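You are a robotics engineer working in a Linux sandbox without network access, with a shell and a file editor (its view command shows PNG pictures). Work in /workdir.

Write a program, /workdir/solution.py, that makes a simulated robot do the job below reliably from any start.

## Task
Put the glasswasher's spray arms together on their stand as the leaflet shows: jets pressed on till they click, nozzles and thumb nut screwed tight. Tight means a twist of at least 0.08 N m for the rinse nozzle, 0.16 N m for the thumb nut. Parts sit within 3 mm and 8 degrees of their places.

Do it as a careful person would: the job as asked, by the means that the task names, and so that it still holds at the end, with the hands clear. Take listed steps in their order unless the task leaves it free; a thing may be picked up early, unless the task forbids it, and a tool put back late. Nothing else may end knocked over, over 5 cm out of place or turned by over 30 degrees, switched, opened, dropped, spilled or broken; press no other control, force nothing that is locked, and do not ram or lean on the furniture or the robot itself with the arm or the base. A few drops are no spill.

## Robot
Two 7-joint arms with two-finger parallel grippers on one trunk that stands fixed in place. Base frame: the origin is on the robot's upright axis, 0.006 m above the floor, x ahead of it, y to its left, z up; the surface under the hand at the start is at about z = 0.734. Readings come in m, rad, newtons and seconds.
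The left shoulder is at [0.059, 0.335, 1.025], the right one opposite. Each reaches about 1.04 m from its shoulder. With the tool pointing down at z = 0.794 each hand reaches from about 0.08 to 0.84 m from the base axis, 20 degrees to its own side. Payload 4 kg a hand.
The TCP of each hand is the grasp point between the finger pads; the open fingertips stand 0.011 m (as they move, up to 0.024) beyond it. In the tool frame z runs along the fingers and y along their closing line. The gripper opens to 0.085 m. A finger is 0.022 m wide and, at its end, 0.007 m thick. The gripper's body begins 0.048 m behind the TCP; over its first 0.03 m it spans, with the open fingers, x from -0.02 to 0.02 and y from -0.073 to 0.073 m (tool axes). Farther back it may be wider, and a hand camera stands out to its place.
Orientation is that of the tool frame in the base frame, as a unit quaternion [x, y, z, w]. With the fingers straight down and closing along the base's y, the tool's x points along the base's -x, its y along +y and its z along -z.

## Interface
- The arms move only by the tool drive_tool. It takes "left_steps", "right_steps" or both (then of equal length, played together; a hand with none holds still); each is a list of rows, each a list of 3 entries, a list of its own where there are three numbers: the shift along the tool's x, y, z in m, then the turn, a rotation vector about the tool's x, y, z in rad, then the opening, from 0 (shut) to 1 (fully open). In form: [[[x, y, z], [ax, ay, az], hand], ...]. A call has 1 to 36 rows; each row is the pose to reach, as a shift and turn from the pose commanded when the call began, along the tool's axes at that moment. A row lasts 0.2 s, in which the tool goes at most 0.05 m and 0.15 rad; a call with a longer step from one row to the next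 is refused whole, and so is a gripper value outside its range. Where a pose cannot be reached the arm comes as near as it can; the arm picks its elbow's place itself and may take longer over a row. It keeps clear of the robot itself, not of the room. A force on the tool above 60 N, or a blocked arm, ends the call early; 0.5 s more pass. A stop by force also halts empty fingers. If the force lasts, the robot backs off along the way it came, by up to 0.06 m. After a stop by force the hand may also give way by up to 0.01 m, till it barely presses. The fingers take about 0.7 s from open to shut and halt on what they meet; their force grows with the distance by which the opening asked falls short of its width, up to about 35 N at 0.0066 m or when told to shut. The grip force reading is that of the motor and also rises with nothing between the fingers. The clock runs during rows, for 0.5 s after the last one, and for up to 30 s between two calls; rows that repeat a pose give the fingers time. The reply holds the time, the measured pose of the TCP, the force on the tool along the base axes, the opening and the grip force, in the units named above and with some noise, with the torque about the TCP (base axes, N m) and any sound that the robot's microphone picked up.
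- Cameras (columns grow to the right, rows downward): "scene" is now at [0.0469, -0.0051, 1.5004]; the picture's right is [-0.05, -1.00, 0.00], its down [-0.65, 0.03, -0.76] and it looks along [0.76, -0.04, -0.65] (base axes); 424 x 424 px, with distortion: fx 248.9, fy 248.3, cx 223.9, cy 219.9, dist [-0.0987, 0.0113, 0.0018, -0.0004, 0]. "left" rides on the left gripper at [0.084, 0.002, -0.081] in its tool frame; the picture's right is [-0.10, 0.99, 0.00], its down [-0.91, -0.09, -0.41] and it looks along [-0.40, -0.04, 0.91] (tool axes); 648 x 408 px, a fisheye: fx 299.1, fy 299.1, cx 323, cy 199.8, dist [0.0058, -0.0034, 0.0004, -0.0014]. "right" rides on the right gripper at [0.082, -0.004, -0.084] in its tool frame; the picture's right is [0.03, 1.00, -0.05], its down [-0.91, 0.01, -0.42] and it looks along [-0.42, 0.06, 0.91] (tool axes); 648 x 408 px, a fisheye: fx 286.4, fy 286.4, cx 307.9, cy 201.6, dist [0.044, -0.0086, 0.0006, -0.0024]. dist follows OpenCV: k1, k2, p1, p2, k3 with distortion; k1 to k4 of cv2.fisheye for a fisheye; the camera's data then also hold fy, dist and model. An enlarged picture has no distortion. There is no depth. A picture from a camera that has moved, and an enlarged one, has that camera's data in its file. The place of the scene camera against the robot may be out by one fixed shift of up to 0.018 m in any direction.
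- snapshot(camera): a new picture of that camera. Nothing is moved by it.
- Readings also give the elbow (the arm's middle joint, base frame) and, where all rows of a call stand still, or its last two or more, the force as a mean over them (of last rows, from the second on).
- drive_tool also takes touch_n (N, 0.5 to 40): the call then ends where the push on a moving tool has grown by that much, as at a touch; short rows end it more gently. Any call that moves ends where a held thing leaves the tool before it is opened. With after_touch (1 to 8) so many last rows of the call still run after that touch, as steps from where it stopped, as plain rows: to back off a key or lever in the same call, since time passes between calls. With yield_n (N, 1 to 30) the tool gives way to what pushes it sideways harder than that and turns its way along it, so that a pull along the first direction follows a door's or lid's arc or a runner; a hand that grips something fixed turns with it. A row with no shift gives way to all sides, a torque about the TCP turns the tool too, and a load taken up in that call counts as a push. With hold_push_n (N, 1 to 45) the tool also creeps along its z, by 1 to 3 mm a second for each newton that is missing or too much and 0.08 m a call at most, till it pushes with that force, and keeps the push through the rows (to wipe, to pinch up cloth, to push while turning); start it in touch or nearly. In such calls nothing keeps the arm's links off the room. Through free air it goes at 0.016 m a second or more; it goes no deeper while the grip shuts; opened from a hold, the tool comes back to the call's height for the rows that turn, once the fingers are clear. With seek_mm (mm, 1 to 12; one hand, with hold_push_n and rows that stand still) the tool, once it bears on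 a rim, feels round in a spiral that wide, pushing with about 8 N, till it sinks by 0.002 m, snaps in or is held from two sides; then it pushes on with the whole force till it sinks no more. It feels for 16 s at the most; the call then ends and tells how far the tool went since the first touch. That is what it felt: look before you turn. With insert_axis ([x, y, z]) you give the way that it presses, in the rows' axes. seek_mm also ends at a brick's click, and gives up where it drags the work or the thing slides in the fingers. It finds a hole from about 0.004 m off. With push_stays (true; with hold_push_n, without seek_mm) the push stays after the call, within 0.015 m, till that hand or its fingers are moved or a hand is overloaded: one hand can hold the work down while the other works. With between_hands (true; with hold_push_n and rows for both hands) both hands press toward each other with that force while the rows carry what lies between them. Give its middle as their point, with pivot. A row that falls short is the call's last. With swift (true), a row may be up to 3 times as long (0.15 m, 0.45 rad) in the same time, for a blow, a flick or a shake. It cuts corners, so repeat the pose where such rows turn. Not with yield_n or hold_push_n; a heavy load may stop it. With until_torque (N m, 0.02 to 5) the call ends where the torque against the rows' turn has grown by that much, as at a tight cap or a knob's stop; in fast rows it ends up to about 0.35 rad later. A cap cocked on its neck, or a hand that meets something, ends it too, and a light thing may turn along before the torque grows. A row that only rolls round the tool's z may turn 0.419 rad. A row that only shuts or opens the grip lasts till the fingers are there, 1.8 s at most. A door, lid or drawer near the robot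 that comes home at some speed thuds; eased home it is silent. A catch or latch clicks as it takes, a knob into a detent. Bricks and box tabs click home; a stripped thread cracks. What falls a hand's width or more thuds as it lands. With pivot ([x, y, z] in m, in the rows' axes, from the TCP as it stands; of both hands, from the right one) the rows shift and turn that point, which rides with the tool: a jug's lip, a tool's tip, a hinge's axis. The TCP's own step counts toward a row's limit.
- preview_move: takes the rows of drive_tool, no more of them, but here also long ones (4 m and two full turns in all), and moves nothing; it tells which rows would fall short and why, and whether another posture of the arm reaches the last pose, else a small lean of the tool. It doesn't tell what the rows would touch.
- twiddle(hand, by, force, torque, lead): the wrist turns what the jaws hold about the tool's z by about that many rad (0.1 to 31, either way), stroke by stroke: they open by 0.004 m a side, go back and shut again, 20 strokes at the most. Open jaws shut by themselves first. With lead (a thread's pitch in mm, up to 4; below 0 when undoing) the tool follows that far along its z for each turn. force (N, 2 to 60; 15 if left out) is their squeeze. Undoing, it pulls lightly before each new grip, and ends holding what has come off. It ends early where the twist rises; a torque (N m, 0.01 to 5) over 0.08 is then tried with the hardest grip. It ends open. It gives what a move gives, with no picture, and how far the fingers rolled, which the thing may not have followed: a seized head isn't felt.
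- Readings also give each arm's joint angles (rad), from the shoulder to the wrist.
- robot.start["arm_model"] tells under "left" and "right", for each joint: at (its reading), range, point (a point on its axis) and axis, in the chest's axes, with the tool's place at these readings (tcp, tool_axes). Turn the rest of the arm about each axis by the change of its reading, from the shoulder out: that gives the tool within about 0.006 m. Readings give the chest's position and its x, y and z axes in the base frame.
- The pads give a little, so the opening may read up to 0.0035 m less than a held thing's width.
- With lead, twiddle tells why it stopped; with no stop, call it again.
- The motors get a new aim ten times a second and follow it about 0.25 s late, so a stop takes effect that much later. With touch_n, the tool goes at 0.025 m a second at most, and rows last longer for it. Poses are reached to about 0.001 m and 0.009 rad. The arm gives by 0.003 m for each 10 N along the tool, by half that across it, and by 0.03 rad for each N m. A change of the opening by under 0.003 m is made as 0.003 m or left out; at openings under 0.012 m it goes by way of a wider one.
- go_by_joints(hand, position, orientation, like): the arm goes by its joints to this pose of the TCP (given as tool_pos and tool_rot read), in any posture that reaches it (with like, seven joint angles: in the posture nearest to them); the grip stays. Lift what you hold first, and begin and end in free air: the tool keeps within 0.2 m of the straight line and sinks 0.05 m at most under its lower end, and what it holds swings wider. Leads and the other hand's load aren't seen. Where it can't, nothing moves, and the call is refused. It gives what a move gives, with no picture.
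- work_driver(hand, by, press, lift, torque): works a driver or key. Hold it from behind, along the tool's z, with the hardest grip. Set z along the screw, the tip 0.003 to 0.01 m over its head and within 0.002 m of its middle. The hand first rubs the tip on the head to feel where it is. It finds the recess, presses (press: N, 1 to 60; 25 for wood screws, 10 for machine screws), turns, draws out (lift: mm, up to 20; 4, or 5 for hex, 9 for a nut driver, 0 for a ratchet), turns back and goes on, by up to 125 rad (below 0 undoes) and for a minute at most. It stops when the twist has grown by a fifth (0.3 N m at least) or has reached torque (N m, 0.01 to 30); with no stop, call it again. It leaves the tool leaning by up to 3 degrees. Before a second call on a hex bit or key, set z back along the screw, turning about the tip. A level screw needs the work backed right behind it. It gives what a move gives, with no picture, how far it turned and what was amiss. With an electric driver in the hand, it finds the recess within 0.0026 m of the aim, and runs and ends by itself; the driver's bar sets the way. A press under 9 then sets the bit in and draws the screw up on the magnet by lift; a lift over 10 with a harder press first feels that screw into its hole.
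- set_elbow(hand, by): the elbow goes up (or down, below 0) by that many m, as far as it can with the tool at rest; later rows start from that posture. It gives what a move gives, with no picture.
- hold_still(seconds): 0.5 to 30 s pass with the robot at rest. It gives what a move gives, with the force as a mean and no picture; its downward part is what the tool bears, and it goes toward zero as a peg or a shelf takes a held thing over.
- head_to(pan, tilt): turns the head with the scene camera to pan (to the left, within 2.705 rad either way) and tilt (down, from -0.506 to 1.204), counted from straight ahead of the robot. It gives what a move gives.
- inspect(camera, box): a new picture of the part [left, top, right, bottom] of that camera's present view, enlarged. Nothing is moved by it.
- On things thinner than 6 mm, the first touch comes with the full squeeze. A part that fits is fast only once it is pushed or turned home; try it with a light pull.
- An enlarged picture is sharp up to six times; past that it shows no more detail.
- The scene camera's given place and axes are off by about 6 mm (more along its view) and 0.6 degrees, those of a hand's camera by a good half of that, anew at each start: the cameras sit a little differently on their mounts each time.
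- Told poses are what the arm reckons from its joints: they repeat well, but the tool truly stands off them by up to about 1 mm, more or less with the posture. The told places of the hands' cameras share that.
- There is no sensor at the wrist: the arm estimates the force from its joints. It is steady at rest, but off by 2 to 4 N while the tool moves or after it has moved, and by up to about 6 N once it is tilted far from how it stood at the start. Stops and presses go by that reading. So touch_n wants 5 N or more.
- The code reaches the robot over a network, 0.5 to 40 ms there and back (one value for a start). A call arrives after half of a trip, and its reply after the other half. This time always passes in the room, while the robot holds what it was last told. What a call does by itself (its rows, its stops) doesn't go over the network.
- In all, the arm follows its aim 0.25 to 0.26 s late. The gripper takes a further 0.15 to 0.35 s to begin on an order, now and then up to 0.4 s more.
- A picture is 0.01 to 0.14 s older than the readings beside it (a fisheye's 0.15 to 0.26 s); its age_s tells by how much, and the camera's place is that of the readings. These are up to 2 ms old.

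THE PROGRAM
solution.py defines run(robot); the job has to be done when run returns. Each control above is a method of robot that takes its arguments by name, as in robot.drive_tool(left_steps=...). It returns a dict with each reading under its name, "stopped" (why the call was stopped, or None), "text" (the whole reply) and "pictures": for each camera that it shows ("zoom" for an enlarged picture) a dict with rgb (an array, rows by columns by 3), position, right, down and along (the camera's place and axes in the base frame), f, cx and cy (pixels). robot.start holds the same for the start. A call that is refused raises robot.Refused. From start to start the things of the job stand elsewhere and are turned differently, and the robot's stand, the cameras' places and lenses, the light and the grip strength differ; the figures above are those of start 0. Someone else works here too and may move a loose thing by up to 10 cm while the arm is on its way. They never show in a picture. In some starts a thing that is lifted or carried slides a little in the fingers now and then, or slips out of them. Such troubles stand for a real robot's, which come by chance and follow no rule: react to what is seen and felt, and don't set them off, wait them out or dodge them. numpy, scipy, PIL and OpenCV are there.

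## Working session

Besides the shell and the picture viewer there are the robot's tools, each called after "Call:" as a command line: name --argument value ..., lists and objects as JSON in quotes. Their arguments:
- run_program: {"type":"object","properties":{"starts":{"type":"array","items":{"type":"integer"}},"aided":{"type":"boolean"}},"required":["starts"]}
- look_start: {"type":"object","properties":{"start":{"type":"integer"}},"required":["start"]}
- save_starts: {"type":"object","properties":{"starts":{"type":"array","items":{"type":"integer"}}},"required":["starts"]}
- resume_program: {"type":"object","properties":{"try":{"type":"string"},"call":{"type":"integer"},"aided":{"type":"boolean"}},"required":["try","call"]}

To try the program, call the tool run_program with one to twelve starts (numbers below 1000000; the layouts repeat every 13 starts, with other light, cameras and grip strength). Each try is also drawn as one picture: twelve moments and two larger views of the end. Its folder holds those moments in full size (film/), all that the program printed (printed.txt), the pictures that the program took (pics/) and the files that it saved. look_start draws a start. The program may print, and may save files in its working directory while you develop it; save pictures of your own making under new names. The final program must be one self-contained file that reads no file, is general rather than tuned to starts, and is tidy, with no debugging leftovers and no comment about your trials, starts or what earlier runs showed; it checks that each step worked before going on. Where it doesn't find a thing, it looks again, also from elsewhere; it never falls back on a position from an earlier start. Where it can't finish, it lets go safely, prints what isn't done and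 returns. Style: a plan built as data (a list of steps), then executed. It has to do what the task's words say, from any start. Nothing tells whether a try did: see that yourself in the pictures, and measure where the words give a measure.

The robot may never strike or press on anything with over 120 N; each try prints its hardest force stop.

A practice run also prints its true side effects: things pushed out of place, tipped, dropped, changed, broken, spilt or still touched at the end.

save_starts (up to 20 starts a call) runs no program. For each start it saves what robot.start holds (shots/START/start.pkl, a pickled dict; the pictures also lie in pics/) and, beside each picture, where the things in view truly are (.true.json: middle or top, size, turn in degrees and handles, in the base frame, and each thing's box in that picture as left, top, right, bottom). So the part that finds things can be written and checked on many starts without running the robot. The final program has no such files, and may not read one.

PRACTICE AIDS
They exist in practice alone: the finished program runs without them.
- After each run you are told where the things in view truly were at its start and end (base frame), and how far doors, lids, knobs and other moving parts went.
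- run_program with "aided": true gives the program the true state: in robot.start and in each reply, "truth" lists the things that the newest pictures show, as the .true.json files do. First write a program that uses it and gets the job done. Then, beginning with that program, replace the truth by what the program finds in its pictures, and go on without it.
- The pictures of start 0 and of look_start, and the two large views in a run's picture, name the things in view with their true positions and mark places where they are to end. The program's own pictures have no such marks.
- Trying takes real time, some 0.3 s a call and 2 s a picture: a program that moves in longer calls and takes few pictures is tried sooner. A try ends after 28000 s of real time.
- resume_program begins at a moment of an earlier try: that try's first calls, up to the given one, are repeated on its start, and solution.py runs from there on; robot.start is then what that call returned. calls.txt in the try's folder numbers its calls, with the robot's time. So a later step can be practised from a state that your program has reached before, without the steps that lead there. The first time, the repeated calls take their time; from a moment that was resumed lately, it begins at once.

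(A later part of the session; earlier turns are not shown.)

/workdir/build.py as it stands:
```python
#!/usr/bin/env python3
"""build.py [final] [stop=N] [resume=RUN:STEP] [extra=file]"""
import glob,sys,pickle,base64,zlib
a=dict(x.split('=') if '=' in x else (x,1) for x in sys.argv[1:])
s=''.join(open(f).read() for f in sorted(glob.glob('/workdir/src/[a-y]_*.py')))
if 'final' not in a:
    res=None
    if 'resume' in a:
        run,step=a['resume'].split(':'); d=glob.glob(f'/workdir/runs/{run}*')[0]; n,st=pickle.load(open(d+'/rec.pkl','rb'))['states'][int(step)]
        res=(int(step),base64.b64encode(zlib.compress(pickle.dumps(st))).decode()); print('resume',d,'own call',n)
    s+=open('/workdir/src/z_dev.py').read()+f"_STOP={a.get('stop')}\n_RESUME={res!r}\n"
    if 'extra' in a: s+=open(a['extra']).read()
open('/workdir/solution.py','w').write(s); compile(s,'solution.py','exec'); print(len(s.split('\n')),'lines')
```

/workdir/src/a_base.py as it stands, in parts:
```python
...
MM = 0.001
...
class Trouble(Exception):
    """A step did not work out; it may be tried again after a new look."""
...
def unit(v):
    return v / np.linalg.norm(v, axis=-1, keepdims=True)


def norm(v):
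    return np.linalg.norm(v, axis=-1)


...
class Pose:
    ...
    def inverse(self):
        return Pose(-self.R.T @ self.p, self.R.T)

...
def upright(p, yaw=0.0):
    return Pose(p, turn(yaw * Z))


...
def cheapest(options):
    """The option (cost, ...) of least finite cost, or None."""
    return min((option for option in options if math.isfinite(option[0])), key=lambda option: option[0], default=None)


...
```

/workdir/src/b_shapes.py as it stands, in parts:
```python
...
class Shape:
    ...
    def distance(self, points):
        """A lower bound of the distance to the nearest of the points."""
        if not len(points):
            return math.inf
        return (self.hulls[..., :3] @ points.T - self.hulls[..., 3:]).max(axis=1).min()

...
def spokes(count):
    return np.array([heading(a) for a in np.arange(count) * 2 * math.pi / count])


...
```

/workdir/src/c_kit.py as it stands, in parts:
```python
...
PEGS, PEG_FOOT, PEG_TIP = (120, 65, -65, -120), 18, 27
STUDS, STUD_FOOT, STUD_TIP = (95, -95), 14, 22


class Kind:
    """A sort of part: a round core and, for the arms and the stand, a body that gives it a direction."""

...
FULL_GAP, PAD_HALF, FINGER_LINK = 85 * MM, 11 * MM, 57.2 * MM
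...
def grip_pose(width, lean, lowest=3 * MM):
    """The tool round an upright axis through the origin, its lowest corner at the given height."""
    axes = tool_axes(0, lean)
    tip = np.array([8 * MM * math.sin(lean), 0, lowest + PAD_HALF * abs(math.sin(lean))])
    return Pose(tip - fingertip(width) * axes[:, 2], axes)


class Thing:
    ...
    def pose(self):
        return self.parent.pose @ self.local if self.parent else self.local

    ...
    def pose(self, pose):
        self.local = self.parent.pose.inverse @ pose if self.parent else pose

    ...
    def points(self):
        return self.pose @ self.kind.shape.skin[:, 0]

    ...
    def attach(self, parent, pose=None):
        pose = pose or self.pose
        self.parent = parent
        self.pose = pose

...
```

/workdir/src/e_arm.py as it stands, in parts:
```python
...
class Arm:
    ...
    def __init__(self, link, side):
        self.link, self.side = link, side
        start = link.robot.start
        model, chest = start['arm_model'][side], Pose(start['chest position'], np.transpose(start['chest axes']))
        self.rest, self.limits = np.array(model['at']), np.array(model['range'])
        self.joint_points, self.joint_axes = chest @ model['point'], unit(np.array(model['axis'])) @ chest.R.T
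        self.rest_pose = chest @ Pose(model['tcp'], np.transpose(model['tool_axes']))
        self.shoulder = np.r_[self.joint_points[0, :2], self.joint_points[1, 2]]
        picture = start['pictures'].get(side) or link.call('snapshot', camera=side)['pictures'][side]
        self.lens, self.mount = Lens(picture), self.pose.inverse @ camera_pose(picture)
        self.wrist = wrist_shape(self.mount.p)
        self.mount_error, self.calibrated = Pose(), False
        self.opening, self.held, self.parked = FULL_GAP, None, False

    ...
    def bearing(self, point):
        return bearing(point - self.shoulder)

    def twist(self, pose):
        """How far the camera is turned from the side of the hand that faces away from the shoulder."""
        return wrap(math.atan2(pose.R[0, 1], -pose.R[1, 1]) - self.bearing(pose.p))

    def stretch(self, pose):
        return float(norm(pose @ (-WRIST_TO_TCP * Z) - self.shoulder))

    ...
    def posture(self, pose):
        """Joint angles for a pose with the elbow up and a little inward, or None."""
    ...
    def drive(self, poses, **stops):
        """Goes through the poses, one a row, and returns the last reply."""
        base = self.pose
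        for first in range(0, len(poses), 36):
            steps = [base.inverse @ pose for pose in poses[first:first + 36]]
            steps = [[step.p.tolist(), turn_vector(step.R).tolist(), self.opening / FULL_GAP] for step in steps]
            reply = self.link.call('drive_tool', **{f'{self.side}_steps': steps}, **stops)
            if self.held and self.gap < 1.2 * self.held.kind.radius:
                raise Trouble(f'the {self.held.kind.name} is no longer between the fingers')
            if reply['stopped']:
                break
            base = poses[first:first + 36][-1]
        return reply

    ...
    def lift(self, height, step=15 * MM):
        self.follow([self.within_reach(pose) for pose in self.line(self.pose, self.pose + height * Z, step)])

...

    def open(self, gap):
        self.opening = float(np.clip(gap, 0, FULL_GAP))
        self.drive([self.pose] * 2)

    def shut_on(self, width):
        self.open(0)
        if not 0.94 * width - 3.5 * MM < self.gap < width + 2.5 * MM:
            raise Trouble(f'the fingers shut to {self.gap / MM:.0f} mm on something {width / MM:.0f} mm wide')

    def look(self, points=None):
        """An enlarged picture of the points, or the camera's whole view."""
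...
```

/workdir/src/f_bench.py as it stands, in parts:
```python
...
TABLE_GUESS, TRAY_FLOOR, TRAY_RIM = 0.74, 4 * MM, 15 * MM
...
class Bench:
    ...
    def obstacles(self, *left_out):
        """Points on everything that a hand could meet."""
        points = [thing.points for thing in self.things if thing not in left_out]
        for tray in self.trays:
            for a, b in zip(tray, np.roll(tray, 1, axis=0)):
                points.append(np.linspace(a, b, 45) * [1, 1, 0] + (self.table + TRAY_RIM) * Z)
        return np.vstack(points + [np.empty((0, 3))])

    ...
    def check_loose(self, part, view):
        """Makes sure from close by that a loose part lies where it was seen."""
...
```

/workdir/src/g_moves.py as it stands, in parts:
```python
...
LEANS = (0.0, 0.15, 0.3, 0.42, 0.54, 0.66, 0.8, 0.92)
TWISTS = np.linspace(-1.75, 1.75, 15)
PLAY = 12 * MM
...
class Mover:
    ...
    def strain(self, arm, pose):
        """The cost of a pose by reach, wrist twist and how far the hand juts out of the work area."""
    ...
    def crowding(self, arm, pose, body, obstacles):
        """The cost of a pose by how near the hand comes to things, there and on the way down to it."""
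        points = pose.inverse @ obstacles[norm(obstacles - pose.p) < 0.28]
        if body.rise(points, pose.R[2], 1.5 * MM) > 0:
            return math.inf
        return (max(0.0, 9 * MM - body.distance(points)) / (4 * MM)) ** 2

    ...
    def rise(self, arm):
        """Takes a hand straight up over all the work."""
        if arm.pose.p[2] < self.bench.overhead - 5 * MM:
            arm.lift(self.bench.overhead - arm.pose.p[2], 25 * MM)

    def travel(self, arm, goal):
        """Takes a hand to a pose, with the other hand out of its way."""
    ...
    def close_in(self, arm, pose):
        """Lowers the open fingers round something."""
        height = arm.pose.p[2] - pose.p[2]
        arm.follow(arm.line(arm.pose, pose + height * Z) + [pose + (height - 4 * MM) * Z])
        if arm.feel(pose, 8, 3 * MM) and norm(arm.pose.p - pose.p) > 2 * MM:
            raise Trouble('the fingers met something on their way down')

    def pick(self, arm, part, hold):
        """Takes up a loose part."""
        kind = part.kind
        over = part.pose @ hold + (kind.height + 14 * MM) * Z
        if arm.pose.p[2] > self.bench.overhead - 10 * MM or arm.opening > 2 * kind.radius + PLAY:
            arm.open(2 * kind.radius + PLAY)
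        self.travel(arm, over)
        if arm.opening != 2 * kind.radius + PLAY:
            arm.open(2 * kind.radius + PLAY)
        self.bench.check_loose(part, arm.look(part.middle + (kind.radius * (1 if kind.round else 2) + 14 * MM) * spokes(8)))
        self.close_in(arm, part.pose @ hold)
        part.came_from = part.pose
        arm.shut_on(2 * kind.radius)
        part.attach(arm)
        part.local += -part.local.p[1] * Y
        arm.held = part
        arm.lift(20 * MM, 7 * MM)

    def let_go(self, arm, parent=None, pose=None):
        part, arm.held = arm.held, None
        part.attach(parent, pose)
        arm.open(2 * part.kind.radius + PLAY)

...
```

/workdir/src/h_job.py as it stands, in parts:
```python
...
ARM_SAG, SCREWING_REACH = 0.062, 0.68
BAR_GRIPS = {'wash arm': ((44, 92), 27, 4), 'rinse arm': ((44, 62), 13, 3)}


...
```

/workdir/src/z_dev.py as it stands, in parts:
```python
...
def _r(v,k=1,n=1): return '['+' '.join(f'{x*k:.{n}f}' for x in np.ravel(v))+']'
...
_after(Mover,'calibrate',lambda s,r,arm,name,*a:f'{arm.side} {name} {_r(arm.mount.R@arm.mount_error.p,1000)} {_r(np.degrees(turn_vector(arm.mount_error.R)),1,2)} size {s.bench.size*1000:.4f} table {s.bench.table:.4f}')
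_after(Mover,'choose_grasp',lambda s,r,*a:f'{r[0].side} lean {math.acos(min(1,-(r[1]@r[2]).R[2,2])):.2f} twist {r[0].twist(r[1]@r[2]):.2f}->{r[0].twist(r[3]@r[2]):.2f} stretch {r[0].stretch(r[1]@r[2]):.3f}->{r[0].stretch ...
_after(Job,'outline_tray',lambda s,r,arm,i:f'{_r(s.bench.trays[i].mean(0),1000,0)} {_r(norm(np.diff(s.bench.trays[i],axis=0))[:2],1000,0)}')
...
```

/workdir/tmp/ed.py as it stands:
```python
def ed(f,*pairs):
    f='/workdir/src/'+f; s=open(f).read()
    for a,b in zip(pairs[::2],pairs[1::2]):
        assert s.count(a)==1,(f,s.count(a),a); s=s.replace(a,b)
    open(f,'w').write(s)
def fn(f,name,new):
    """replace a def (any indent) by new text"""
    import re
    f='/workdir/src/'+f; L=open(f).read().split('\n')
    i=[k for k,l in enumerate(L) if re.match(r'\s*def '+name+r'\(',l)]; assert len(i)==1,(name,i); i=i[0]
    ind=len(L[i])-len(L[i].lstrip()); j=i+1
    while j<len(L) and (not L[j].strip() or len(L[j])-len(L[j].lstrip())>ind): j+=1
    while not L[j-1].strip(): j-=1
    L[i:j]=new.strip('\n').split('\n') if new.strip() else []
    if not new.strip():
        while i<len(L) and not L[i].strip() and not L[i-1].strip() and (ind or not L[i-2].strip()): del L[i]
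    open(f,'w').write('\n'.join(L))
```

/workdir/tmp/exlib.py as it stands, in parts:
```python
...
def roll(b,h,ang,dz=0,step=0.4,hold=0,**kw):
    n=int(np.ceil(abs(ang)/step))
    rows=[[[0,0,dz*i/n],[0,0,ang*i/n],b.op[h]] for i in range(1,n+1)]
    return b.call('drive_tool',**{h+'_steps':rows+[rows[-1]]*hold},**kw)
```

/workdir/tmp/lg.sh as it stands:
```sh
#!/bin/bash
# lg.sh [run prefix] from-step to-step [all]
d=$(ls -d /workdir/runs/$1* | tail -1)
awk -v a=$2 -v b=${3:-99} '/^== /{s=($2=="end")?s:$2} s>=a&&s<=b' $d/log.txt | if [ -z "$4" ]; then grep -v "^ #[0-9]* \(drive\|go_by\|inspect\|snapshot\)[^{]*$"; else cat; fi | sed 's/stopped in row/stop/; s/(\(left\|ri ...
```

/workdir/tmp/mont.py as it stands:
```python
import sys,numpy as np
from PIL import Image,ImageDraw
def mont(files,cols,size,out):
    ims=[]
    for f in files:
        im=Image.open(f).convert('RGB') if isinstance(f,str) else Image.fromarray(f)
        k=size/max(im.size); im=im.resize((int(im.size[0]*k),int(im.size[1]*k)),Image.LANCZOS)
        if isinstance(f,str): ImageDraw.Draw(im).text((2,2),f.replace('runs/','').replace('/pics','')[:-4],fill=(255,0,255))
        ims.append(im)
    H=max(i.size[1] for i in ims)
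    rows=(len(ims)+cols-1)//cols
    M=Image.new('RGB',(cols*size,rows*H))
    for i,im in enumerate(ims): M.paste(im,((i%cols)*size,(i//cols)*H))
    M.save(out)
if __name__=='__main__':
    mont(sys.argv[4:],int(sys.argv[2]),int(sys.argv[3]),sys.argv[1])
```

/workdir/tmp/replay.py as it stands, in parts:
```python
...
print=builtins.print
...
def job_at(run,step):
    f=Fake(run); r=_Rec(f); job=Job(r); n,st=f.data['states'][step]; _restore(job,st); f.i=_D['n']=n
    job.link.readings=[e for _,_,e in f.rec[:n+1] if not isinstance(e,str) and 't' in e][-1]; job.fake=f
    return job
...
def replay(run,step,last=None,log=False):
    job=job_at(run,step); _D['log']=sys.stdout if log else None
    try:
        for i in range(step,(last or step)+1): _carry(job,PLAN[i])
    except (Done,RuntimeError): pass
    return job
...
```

```bash
cd /workdir && tmp/lg.sh 021 4 9 all
```

```text
== 4 draw the stand within reach (call 2, t 0, cpu 0, wall 1)
 #3 drive r n=2 t=132 p=[648.1 -93.4 1021.9] F=[-1 -0 1] gap=26.7 q3=0.13 q4=1.09 q7=0.1 
 #4 drive r n=12 t=135 p=[729.0 -67.3 924.2] F=[-0 1 4] gap=26.7 q3=-0.03 q4=1.47 q7=0.3 
 #5 inspect [197, 186, 383, 372]
 search track [0.70 0.69]
 track [728.3 -66.5 734.2] 111.0 stand err[-0.7 0.5 0.8] yaw 0.0 tilt 0.0/0
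 #6 drive r n=3 t=136 p=[728.0 -66.0 920.9] F=[-0 0 2] gap=26.7 q3=-0.03 q4=1.48 q7=0.3 
 #7 drive r n=36 t=144 p=[728.7 -66.7 813.2] F=[-1 0 3] gap=26.7 q3=-0.09 q4=1.54 q7=0.3 {'touch_n': 8} 
 #8 drive r n=1 t=145 p=[729.2 -66.7 810.5] F=[-1 1 4] gap=26.7 q3=-0.09 q4=1.54 q7=0.3 {'touch_n': 8} 
 #9 drive r n=2 t=146 p=[729.2 -66.5 810.5] F=[-2 1 4] gap=14.3 q3=-0.10 q4=1.54 q7=0.3 
 #10 drive r n=36 t=154 p=[602.4 -95.5 805.6] F=[7 1 0] gap=14.9 q3=-0.15 q4=2.01 q7=0.3 
 #11 drive r n=3 t=155 p=[592.8 -97.3 805.9] F=[8 0 1] gap=14.9 q3=-0.15 q4=2.05 q7=0.3 
 #12 drive r n=2 t=157 p=[592.8 -97.3 805.9] F=[0 -1 3] gap=27.3 q3=-0.15 q4=2.04 q7=0.3 
 #13 drive r n=13 t=160 p=[588.4 -96.6 924.7] F=[-1 -1 1] gap=27.3 q3=-0.05 q4=1.97 q7=0.3 
 #14 drive r n=9 t=162 p=[531.8 -123.7 980.6] F=[-1 0 2] gap=27.3 q3=0.16 q4=1.64 q7=0.1 
 #15 drive r n=2 t=164 p=[532.0 -123.7 981.5] F=[-1 -0 2] gap=85.3 q3=0.16 q4=1.64 q7=0.1 
 #16 inspect [155, 10, 429, 284]
 search track [0.61 0.53]
 track [600.5 -92.9 734.2] 108.5 stand err[-1.5 0.1 0.8] yaw -0.5 tilt 0.0/0
== 5 put on the lower bush (call 16, t 164, cpu 2, wall 29)
 choose_grasp right lean 0.54 twist -0.51->0.17 stretch 0.376->0.428
 #17 drive r n=2 t=166 p=[531.9 -123.7 981.4] F=[-1 -0 2] gap=45.9 q3=0.16 q4=1.64 q7=0.1 
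 #18 go_by r n=0 t=171 p=[566.7 -325.1 954.1] F=[-0 -1 2] gap=45.9 q3=0.14 q4=1.95 q7=-1.2 
 #19 drive r n=14 t=174 p=[566.4 -324.4 795.4] F=[-1 -1 2] gap=45.9 q3=0.60 q4=2.11 q7=-1.5 
 #20 inspect [228, 205, 358, 335]
 search check_loose [0.91 0.31]
 check_loose bush err[-0.5 -0.1 0.4] tilt 0.0/0
 #21 drive r n=3 t=175 p=[565.7 -325.2 790.8] F=[-1 -1 2] gap=45.9 q3=0.63 q4=2.13 q7=-1.5 
 #22 drive r n=9 t=178 p=[565.6 -325.7 766.2] F=[-1 -2 2] gap=45.9 q3=0.66 q4=2.12 q7=-1.5 {'touch_n': 8} 
 #23 drive r n=2 t=179 p=[565.4 -325.8 766.4] F=[-1 -3 2] gap=33.5 q3=0.66 q4=2.12 q7=-1.5 
 #24 drive r n=4 t=181 p=[565.8 -326.2 786.7] F=[-1 -2 1] gap=33.5 q3=0.62 q4=2.12 q7=-1.5 
 #25 drive r n=20 t=185 p=[572.8 -116.9 925.3] F=[0 -1 2] gap=33.5 q3=-0.78 q4=1.89 q7=-0.5 
 #26 inspect [179, 137, 391, 349]
 search check_held [0.77 0.77 0.77 0.77]
 check_held 0.77 d[0.0 0.5 -0.1] r[-0.0 -0.0 -0.0] bush err[-0.8 -0.2 0.2] tilt 0.1/0
 search track [0.72 0.71]
 track [600.9 -93.2 734.3] 108.5 stand err[-1.1 -0.2 0.8] yaw -0.5 tilt 0.0/0
 #27 drive r n=7 t=187 p=[614.9 -137.5 926.1] F=[0 0 2] gap=33.5 q3=-0.83 q4=1.77 q7=-0.3 
 #28 inspect [155, 168, 365, 378]
 search check_held [0.79 0.79 0.79 0.79]
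 check_held 0.79 d[0.3 0.2 0.0] r[-0.0 0.1 0.0] bush err[-0.6 0.5 0.0] tilt 0.1/0
 search track [0.64 0.62]
 track [601.0 -92.9 734.6] 108.6 stand err[-1.0 0.1 1.2] yaw -0.4 tilt 0.0/0
 sight [601.0 -93.0 879.2] moved [-0.0 -0.1 -0.5]
 #29 drive r n=6 t=189 p=[594.9 -97.7 920.2] F=[-0 -1 2] gap=33.5 q3=-0.76 q4=1.81 q7=-0.5 
 #30 drive r n=2 t=190 p=[594.2 -98.5 914.3] F=[1 -0 2] gap=33.5 q3=-0.72 q4=1.83 q7=-0.5 
 #31 drive r n=2 t=191 p=[594.3 -97.5 909.5] F=[0 -0 1] gap=33.5 q3=-0.72 q4=1.82 q7=-0.5 
 #32 drive r n=36 t=199 p=[594.7 -98.1 856.0] F=[-1 -0 2] gap=33.5 q3=-0.49 q4=1.88 q7=-0.7 {'touch_n': 7} 
 #33 drive r n=36 t=206 p=[594.4 -98.3 802.1] F=[-1 -0 3] gap=33.5 q3=-0.11 q4=1.93 q7=-0.7 {'touch_n': 7} 
 #34 drive r n=12 t=209 p=[594.2 -98.2 784.6] F=[0 -0 2] gap=33.5 q3=-0.01 q4=1.94 q7=-0.7 {'touch_n': 7} 
 #35 drive r n=2 t=211 p=[594.2 -98.1 784.7] F=[0 -0 3] gap=46.7 q3=-0.01 q4=1.94 q7=-0.7 
 #36 drive r n=14 t=214 p=[594.9 -98.3 914.4] F=[-0 -0 3] gap=46.7 q3=-0.76 q4=1.82 q7=-0.6 
 #37 drive r n=2 t=216 p=[595.0 -98.5 914.4] F=[-0 -0 2] gap=85.3 q3=-0.76 q4=1.82 q7=-0.6 
 #38 drive r n=3 t=217 p=[594.5 -97.6 953.5] F=[0 1 3] gap=85.3 q3=-0.87 q4=1.77 q7=-0.5 
 #39 go_by r n=0 t=220 p=[519.1 15.7 953.7] F=[0 -1 2] gap=85.3 q3=0.16 q4=1.83 q7=-0.0 
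 #40 drive r n=5 t=222 p=[519.0 15.3 932.6] F=[-0 -0 3] gap=85.3 q3=0.16 q4=1.86 q7=-0.0 
 #41 inspect [317, 151, 505, 339]
 search track [0.56 0.53]
 track [600.9 -93.5 734.5] 108.6 stand err[-1.1 -0.5 1.1] yaw -0.4 tilt 0.0/0
 search height_on [0.65 0.65 0.65]
 height_on (np.float64(0.7), 'bush err[-1.1 0.5 0.4] tilt 0.0/0')
== 6 put on the wash arm (call 41, t 222, cpu 3, wall 82)
!! put on the wash arm: no hand can take a wash arm to its place
ost recent call last):
 File "solution.py", line 1664, in run
 try: _run(_Rec(robot))
 ~~~~^^^^^^^^^^^^^
 File "solution.py", line 1567, in run
 left = list(itertools.dropwhile(lambda step: carry_out(job, step), PLAN))
 File "solution.py", line 1567, in <lambda>
 left = list(itertools.dropwhile(lambda step: carry_out(job, step), PLAN))
 ~~~~~~~~~^^^^^^^^^^^
 File "solution.py", line 1660, in carry_out
 return _carry(job,step)
 File "solution.py", line 1561, in carry_out
 job.recover()
 ~~~~~~~~~~~^^
 File "solution.py", line 1516, in recover
 raise RuntimeError('no recovery yet')
RuntimeError: no recovery yet

== end (call 41, t 222, cpu 3, wall 82)
```

```bash
cd /workdir && cat > tmp/t.py <<'E'
exec(open('/workdir/tmp/replay.py').read())
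job=job_at('021',6); b=job.bench
part=[p for p in b.loose if p.kind.name=='wash arm'][0]
ob=b.obstacles(part); w=2*part.kind.radius
print(part.pose.p,np.degrees(part.pose.yaw))
for arm in job.arms[1:]:
    body=arm.body(w+PLAY)
    for lean in LEANS:
        hold=grip_pose(w,lean)
        for y in (0,np.pi):
            p=upright(part.pose.p,part.pose.yaw+y)@hold
            pts=p.inverse@ob[norm(ob-p.p)<.28]
            print(lean,y,'stretch %.3f %.3f twist %.2f'%(arm.stretch(p),arm.stretch(p+.05*Z),arm.twist(p)),job.strain(arm,p),job.crowding(arm,p,body,ob),body.rise(pts,p.R[2],.0015))
E
python3 tmp/t.py
```

```text
[0.7439 0.3543 0.7369] 169.51242030295538
0.0 0 stretch 0.686 0.691 twist 2.92 inf inf 0.007483320786092412
0.0 3.141592653589793 stretch 0.686 0.691 twist -0.22 0.2327223697987319 inf 0.0074833207860924116
0.15 0 stretch 0.733 0.737 twist 2.92 inf inf 0.007469729450477702
0.15 3.141592653589793 stretch 0.639 0.644 twist -0.22 0.39429041832906186 inf 0.006870463360856235
0.3 0 stretch 0.778 0.782 twist 2.92 inf inf 0.00789843894712754
0.3 3.141592653589793 stretch 0.593 0.598 twist -0.22 0.6274048046087891 inf 0.0066718901184472145
0.42 0 stretch 0.813 0.816 twist 2.92 inf inf 0.006015690170420444
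0.42 3.141592653589793 stretch 0.558 0.562 twist -0.22 0.8400841091172767 inf 0.006882326806568353
0.54 0 stretch 0.846 0.848 twist 2.92 inf inf 0.0052535075654920925
0.54 3.141592653589793 stretch 0.525 0.527 twist -0.22 1.0659210526939482 inf 0.007499432958532265
0.66 0 stretch 0.878 0.878 twist 2.93 inf inf 0.005718738831803143
0.66 3.141592653589793 stretch 0.494 0.495 twist -0.22 1.2945299952476141 inf 0.008626626036680338
0.8 0 stretch 0.912 0.911 twist 2.93 inf inf 0.0069437817701317435
0.8 3.141592653589793 stretch 0.465 0.462 twist -0.22 1.5503633202852023 inf 0.0072551387472424
0.92 0 stretch 0.939 0.936 twist 2.93 inf inf 0.008798891368337246
0.92 3.141592653589793 stretch 0.445 0.439 twist -0.22 1.748265574739705 inf 0.006609554961050056
```

```bash
cd /workdir && cat >> tmp/t.py <<'E'
print(b.trays)
p=upright(part.pose.p,part.pose.yaw+np.pi)@grip_pose(w,0)
pts=p.inverse@ob
d=np.array([body.distance(q[None]) for q in pts]); print(pts[d<.003]*1000, ob[d<.003])
for t in job.fake.rec[0][2]['truth']:
    if 'tray' in t['name']: print(t)
E
python3 tmp/t.py | tail -n +18; grep -n "inspect\|snapshot" runs/018_start0/log.txt | head -40; ls runs/018_start0/pics | head -50
```

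```text
[array([[0.9   , 0.1335, 0.7487],
       [0.5589, 0.1552, 0.7487],
       [0.5749, 0.4049, 0.7487],
       [0.9159, 0.3831, 0.7487]]), array([[ 0.8328, -0.5425,  0.7487],
       [ 0.4936, -0.5142,  0.7487],
       [ 0.5141, -0.2679,  0.7487],
       [ 0.8533, -0.2962,  0.7487]])]
[[  9.6944 -41.1823  11.1731]
 [  1.9825 -40.2579  11.1731]
 [ -5.7293 -39.3335  11.1731]
 [-13.4412 -38.4091  11.1731]] [[0.7609 0.393  0.7487]
 [0.7532 0.3935 0.7487]
 [0.7454 0.394  0.7487]
 [0.7376 0.3945 0.7487]]
{'name': 'parts tray', 'centre': [0.673, -0.405, 0.741], 'size': [0.252, 0.345, 0.014], 'yaw': -95.0, 'tilt': 0, 'foot_top_z': [0.733, 0.748]}
2: #1 snapshot 
5: #4 snapshot 
9: #7 inspect [185, 3, 479, 297]
10: #8 snapshot 
26: #11 inspect [268, 146, 376, 254]
30: #14 inspect [268, 144, 376, 252]
34: #17 inspect [269, 143, 377, 251]
38: #20 inspect [267, 146, 375, 254]
42: #23 inspect [268, 146, 376, 254]
46: #26 inspect [269, 144, 377, 252]
50: #29 inspect [269, 143, 377, 251]
54: #32 inspect [269, 146, 377, 254]
60: #36 inspect [145, 4, 433, 292]
61: #37 snapshot 
69: #40 inspect [249, 143, 361, 255]
73: #43 inspect [246, 137, 366, 257]
77: #46 inspect [248, 140, 366, 258]
81: #49 inspect [247, 141, 367, 261]
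85: #52 inspect [247, 138, 367, 258]
89: #55 inspect [240, 133, 374, 267]
93: #58 inspect [253, 147, 361, 255]
98: #60 inspect [140, 0, 442, 302]
99: #61 snapshot 
112: #65 inspect [178, 0, 484, 306]
113: #66 snapshot 
122: #70 inspect [153, 11, 427, 285]
128: #73 inspect [196, 156, 384, 344]
000_left.json
000_left.png
000_right.json
000_right.png
000_scene.json
000_scene.png
001_scene.json
001_scene.png
006_scene.json
006_scene.png
009_zoom.json
009_zoom.png
010_left.json
010_left.png
014_zoom.json
014_zoom.png
018_zoom.json
018_zoom.png
021_zoom.json
021_zoom.png
025_zoom.json
025_zoom.png
029_zoom.json
029_zoom.png
033_zoom.json
033_zoom.png
037_zoom.json
037_zoom.png
040_zoom.json
040_zoom.png
045_zoom.json
045_zoom.png
046_right.json
046_right.png
050_zoom.json
050_zoom.png
054_zoom.json
054_zoom.png
058_zoom.json
058_zoom.png
062_zoom.json
062_zoom.png
066_zoom.json
066_zoom.png
070_zoom.json
070_zoom.png
073_zoom.json
073_zoom.png
076_zoom.json
076_zoom.png
```

```bash
cd /workdir && python3 tmp/mont.py tmp/a.png 2 700 runs/018_start0/pics/009_zoom.png runs/018_start0/pics/076_zoom.png; python3 - <<'E'
import json,glob,numpy as np
for s in range(13):
    T={}
    for f in glob.glob(f'/workdir/shots/{s}/pics/*.true.json'):
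        d=json.load(open(f)); d=d if isinstance(d,list) else d.get('things',d)
        for t in d: T[(t['name'],tuple(t['centre']))]=t
    trays=[t for t in T.values() if 'tray' in t['name']]
    out=[]
    for t in T.values():
        if t['name'] in('wash arm','rinse arm'):
            tr=min(trays,key=lambda r:np.linalg.norm(np.array(r['centre'])-t['centre']))
            a=np.radians(tr['yaw']); d=np.array(t['centre'][:2])-tr['centre'][:2]; l=np.array([d@[np.cos(a),np.sin(a)],d@[-np.sin(a),np.cos(a)]])
            out.append(f"{t['name']} edge-hub {1000*(tr['size'][0]/2-abs(l[0])-t['size'][1]/2):.0f} yaw {(t['yaw']-tr['yaw'])%180-90:.0f} size {tr['size']}")
    print(s,sorted(out))
E
```

```text
0 ['rinse arm edge-hub 30 yaw -11 size [0.252, 0.345, 0.014]', 'wash arm edge-hub 15 yaw -7 size [0.252, 0.345, 0.014]']
1 ['rinse arm edge-hub 25 yaw 2 size [0.253, 0.303, 0.013]', 'wash arm edge-hub 40 yaw -7 size [0.253, 0.303, 0.013]']
2 ['rinse arm edge-hub 31 yaw 7 size [0.284, 0.336, 0.014]', 'wash arm edge-hub 44 yaw 4 size [0.284, 0.336, 0.014]']
3 ['rinse arm edge-hub 61 yaw 15 size [0.281, 0.334, 0.013]', 'wash arm edge-hub 54 yaw 19 size [0.281, 0.334, 0.013]']
4 ['rinse arm edge-hub 22 yaw 10 size [0.249, 0.338, 0.014]', 'wash arm edge-hub 48 yaw -21 size [0.249, 0.338, 0.014]']
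5 ['rinse arm edge-hub 32 yaw 1 size [0.274, 0.316, 0.014]', 'wash arm edge-hub -601 yaw 3 size [0.274, 0.316, 0.014]']
6 ['rinse arm edge-hub -547 yaw -6 size [0.276, 0.348, 0.013]', 'wash arm edge-hub 13 yaw 8 size [0.276, 0.348, 0.013]']
7 ['rinse arm edge-hub 57 yaw 7 size [0.257, 0.301, 0.015]', 'wash arm edge-hub 12 yaw -5 size [0.257, 0.301, 0.015]']
8 ['rinse arm edge-hub 38 yaw 17 size [0.268, 0.315, 0.014]', 'wash arm edge-hub -566 yaw 1 size [0.268, 0.315, 0.014]']
9 ['rinse arm edge-hub 49 yaw 2 size [0.277, 0.308, 0.014]', 'wash arm edge-hub -594 yaw -13 size [0.277, 0.308, 0.014]']
10 ['rinse arm edge-hub 31 yaw 5 size [0.254, 0.312, 0.014]', 'wash arm edge-hub -591 yaw 18 size [0.254, 0.312, 0.014]']
11 ['rinse arm edge-hub 52 yaw -1 size [0.282, 0.311, 0.014]', 'wash arm edge-hub 43 yaw -17 size [0.282, 0.311, 0.014]']
12 ['rinse arm edge-hub 28 yaw 10 size [0.287, 0.34, 0.014]', 'wash arm edge-hub -497 yaw 26 size [0.287, 0.34, 0.014]']
```

View /workdir/tmp/a.png

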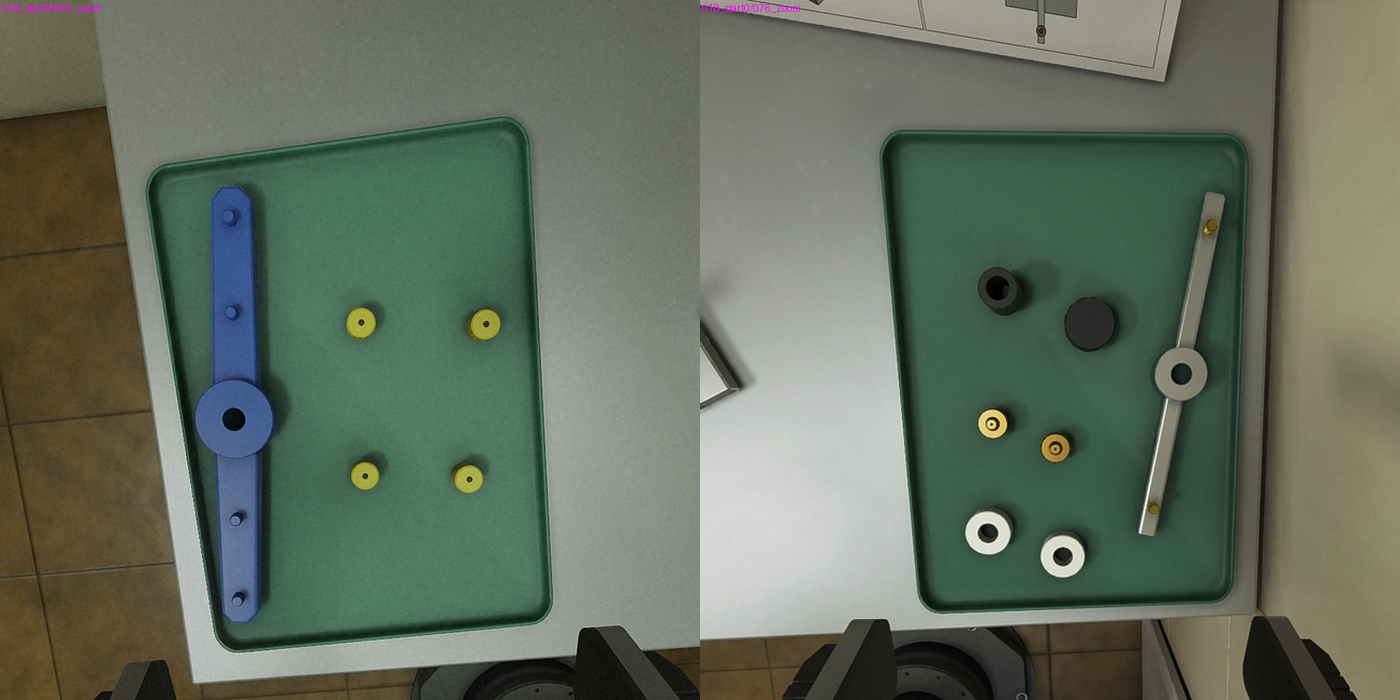

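```bash
cd /workdir && cat > tmp/e.py <<'E'
exec(open('/workdir/tmp/ed.py').read())
ed('c_kit.py','''STUDS, STUD_FOOT, STUD_TIP = (95, -95), 14, 22
''','''STUDS, STUD_FOOT, STUD_TIP = (95, -95), 14, 22
BAR_GRIPS = {'wash arm': ((44, 92), 27, 4), 'rinse arm': ((44, 62), 13, 3)}

Hold = namedtuple('Hold', 'pose width')
''')
ed('h_job.py',"BAR_GRIPS = {'wash arm': ((44, 92), 27, 4), 'rinse arm': ((44, 62), 13, 3)}\n","")
ed('e_arm.py','self.opening, self.held, self.parked = FULL_GAP, None, False','self.opening, self.held, self.held_width, self.parked = FULL_GAP, None, 0.0, False',
 'self.gap < 1.2 * self.held.kind.radius','self.gap < 0.6 * self.held_width')
ed('f_bench.py','''            for a, b in zip(tray, np.roll(tray, 1, axis=0)):
                points.append(np.linspace(a, b, 45) * [1, 1, 0] + (self.table + TRAY_RIM) * Z)
''','''            inner = tray + 5 * MM * unit(tray.mean(axis=0) - tray)
            for a, b in zip(inner, np.roll(inner, 1, axis=0)):
                points.append(np.linspace(a, b, 45) * [1, 1, 0] + (self.table + TRAY_RIM) * Z)
''')
fn('g_moves.py','choose_grasp','''
    def holds(self, kind, lean):
        """The ways to hold an upright part with a leaning hand, as (cost, hold)."""
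        grips = [(0, 0, 0, 3 * MM, 2 * kind.radius)]
        if not kind.round:
            places, width, _ = BAR_GRIPS[kind.name]
            grips += [(25 * abs(skew), 0, skew, 3 * MM, 2 * kind.radius) for skew in (-0.1, 0.1, -0.2, 0.2)]
            grips += [(3, side * places[0] * self.bench.size, 0, 3 * MM, width * self.bench.size) for side in (-1, 1)]
        if kind.height > 21.5 * MM and lean < 0.35:
            grips.append((2, 0, 0, TRAY_RIM - TRAY_FLOOR + 2 * MM, 2 * kind.radius))
        return [(cost, Hold(upright(x * X, skew) @ grip_pose(width, lean, lowest), width))
                for cost, x, skew, lowest, width in grips]

    def choose_grasp(self, part, goals, headroom, best_lean):
        """The hand and grip for taking a part to one of the goals, given as (cost, pose).

        Returns the arm, the part's pose, the hold on it, and the goal.
        """
        obstacles, options = self.bench.obstacles(part), []
        for arm, lean in itertools.product(self.arms, LEANS):
            yaws = arm.bearing(part.pose.p) + TWISTS if part.kind.round else part.pose.yaw + np.array([0, math.pi])
            starts = [upright(part.pose.p, yaw) for yaw in yaws]
            effort = ((lean - best_lean) / 0.3) ** 2 + 30 * (not arm.calibrated) + 10 * norm(part.pose.p - arm.shoulder)
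            for awkward, hold in self.holds(part.kind, lean):
                body = arm.body(hold.width + PLAY)
                start = cheapest((self.cost(arm, pose @ hold.pose, body, obstacles, 50 * MM), pose) for pose in starts)
                end = start and cheapest((cost + self.cost(arm, pose @ hold.pose, body, obstacles, headroom), pose)
                                         for cost, pose in goals)
                if end:
                    options.append((effort + awkward + start[0] + end[0], arm, start[1], hold, end[1]))
        for _, arm, start, hold, end in sorted(options, key=lambda option: option[0]):
            if arm.posture(start @ hold.pose) is not None and arm.posture(end @ hold.pose) is not None:
                return arm, start, hold, end
        raise Trouble(f'no hand can take the {part.kind.name} to its place')
''')
fn('g_moves.py','pick','''
    def pick(self, arm, part, hold):
        """Takes up a loose part."""
        kind = part.kind
        self.travel(arm, part.pose @ hold.pose + (kind.height + 14 * MM) * Z)
        arm.open(max(hold.width, 2 * kind.radius) + PLAY)
        self.bench.check_loose(part, arm.look(part.middle + (kind.radius * (1 if kind.round else 2) + 14 * MM) * spokes(8)))
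        arm.open(hold.width + PLAY)
        self.close_in(arm, part.pose @ hold.pose)
        part.came_from = part.pose
        arm.shut_on(hold.width)
        part.attach(arm)
        part.local += -(part.local @ hold.pose.p)[1] * Y
        arm.held, arm.held_width = part, hold.width
        arm.lift(20 * MM, 7 * MM)
''')
ed('g_moves.py','arm.open(2 * part.kind.radius + PLAY)','arm.open(arm.held_width + PLAY)')
fn('e_arm.py','open','''
    def open(self, gap):
        gap = float(np.clip(gap, 0, FULL_GAP))
        if gap != self.opening or self.gap < gap - 3 * MM:
            self.opening = gap
            self.drive([self.pose] * 2)
''')
ed('z_dev.py',"-(r[1]@r[2]).R[2,2])):.2f} twist {r[0].twist(r[1]@r[2]):.2f}->{r[0].twist(r[3]@r[2]):.2f} stretch {r[0].stretch(r[1]@r[2]):.3f}->{r[0].stretch(r[3]@r[2]):.3f}","-(r[1]@r[2][0]).R[2,2])):.2f} at {_r(r[2][0].p,1000,0)} twist {r[0].twist(r[1]@r[2][0]):.2f}->{r[0].twist(r[3]@r[2][0]):.2f} stretch {r[0].stretch(r[1]@r[2][0]):.3f}->{r[0].stretch(r[3]@r[2][0]):.3f}")
E
python3 tmp/e.py && ./build.py resume=021:6 && tail -3 runs/021_start0/calls.txt | cut -c1-150
```

```text
resume /workdir/runs/021_start0 own call 41
1681 lines
109 220.0 s go_by_joints
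110 221.5 s drive_tool
111 221.5 s inspect
```

```bash
cd /workdir && python3 - <<'E'
s=open('build.py').read()
s=s.replace("n,st=pickle.load(open(d+'/rec.pkl','rb'))['states'][int(step)]","D=pickle.load(open(d+'/rec.pkl','rb')); n,st=D['states'][int(step)]; tot=int(open(d+'/calls.txt').read().strip().split('\\n')[-1].split()[0])")
s=s.replace("print('resume',d,'own call',n)","print('resume',d.split('/')[-1],'call',n+tot-(len(D['rec'])-1))")
open('build.py','w').write(s)
E
./build.py resume=021:6
```

```text
resume 021_start0 call 111
1681 lines
```

Call:
resume_program --try "021_start0" --call 111 --aided true

```text
start 0: the program ran to its end; ended at 438 s after 122 calls; force stops 0; side effects: spray jet is still touched; picture: runs/022_start0/film.png
truly, at the start (base frame, m): spindle stand middle [0.729, -0.067, 0.806], turned -69.0 degrees; bearing bush middle [0.573, -0.329, 0.745], turned -89.0 degrees; wash arm middle [0.743, 0.354, 0.752], turned -10.0 degrees; spacer sleeve middle [0.744, -0.363, 0.754], turned 157.0 degrees; rinse arm middle [0.677, -0.484, 0.749], turned -16.0 degrees; bearing bush middle [0.548, -0.384, 0.745], turned 11.0 degrees; wash jet middle [0.791, 0.259, 0.747], turned 75.0 degrees; wash jet middle [0.689, 0.273, 0.747], turned -137.0 degrees; wash jet middle [0.675, 0.203, 0.747], turned 87.0 degrees; wash jet middle [0.776, 0.178, 0.747], turned 176.0 degrees; rinse nozzle middle [0.655, -0.345, 0.749], turned 145.0 degrees; rinse nozzle middle [0.632, -0.388, 0.749], turned -6.0 degrees; thumb nut middle [0.718, -0.422, 0.748], turned -159.0 degrees; parts tray middle [0.673, -0.405, 0.741], turned -95.0 degrees; parts tray middle [0.736, 0.269, 0.741], turned -93.0 degrees
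truly, at the end (base frame, m): spindle stand middle [0.602, -0.093, 0.806], turned -71.0 degrees; bearing bush middle [0.602, -0.093, 0.763], turned -27.0 degrees; wash arm middle [0.602, -0.094, 0.785], turned -72.0 degrees; spacer sleeve middle [0.744, -0.363, 0.754], turned 157.0 degrees; rinse arm middle [0.677, -0.484, 0.749], turned -16.0 degrees; bearing bush middle [0.548, -0.384, 0.745], turned 11.0 degrees; wash jet middle [0.563, 0.048, 0.828], turned 9.0 degrees; wash jet middle [0.581, -0.028, 0.801], turned -141.0 degrees; wash jet middle [0.623, -0.159, 0.801], turned 44.0 degrees; wash jet middle [0.641, -0.215, 0.801], turned 115.0 degrees; rinse nozzle middle [0.655, -0.345, 0.749], turned 145.0 degrees; rinse nozzle middle [0.632, -0.388, 0.749], turned -6.0 degrees; thumb nut middle [0.718, -0.422, 0.748], turned -159.0 degrees; parts tray middle [0.736, 0.269, 0.741], turned -93.0 degrees; parts tray middle [0.673, -0.405, 0.741], turned -95.0 degrees
click on jet 4: the stand is not where it was seen
CRASH
```

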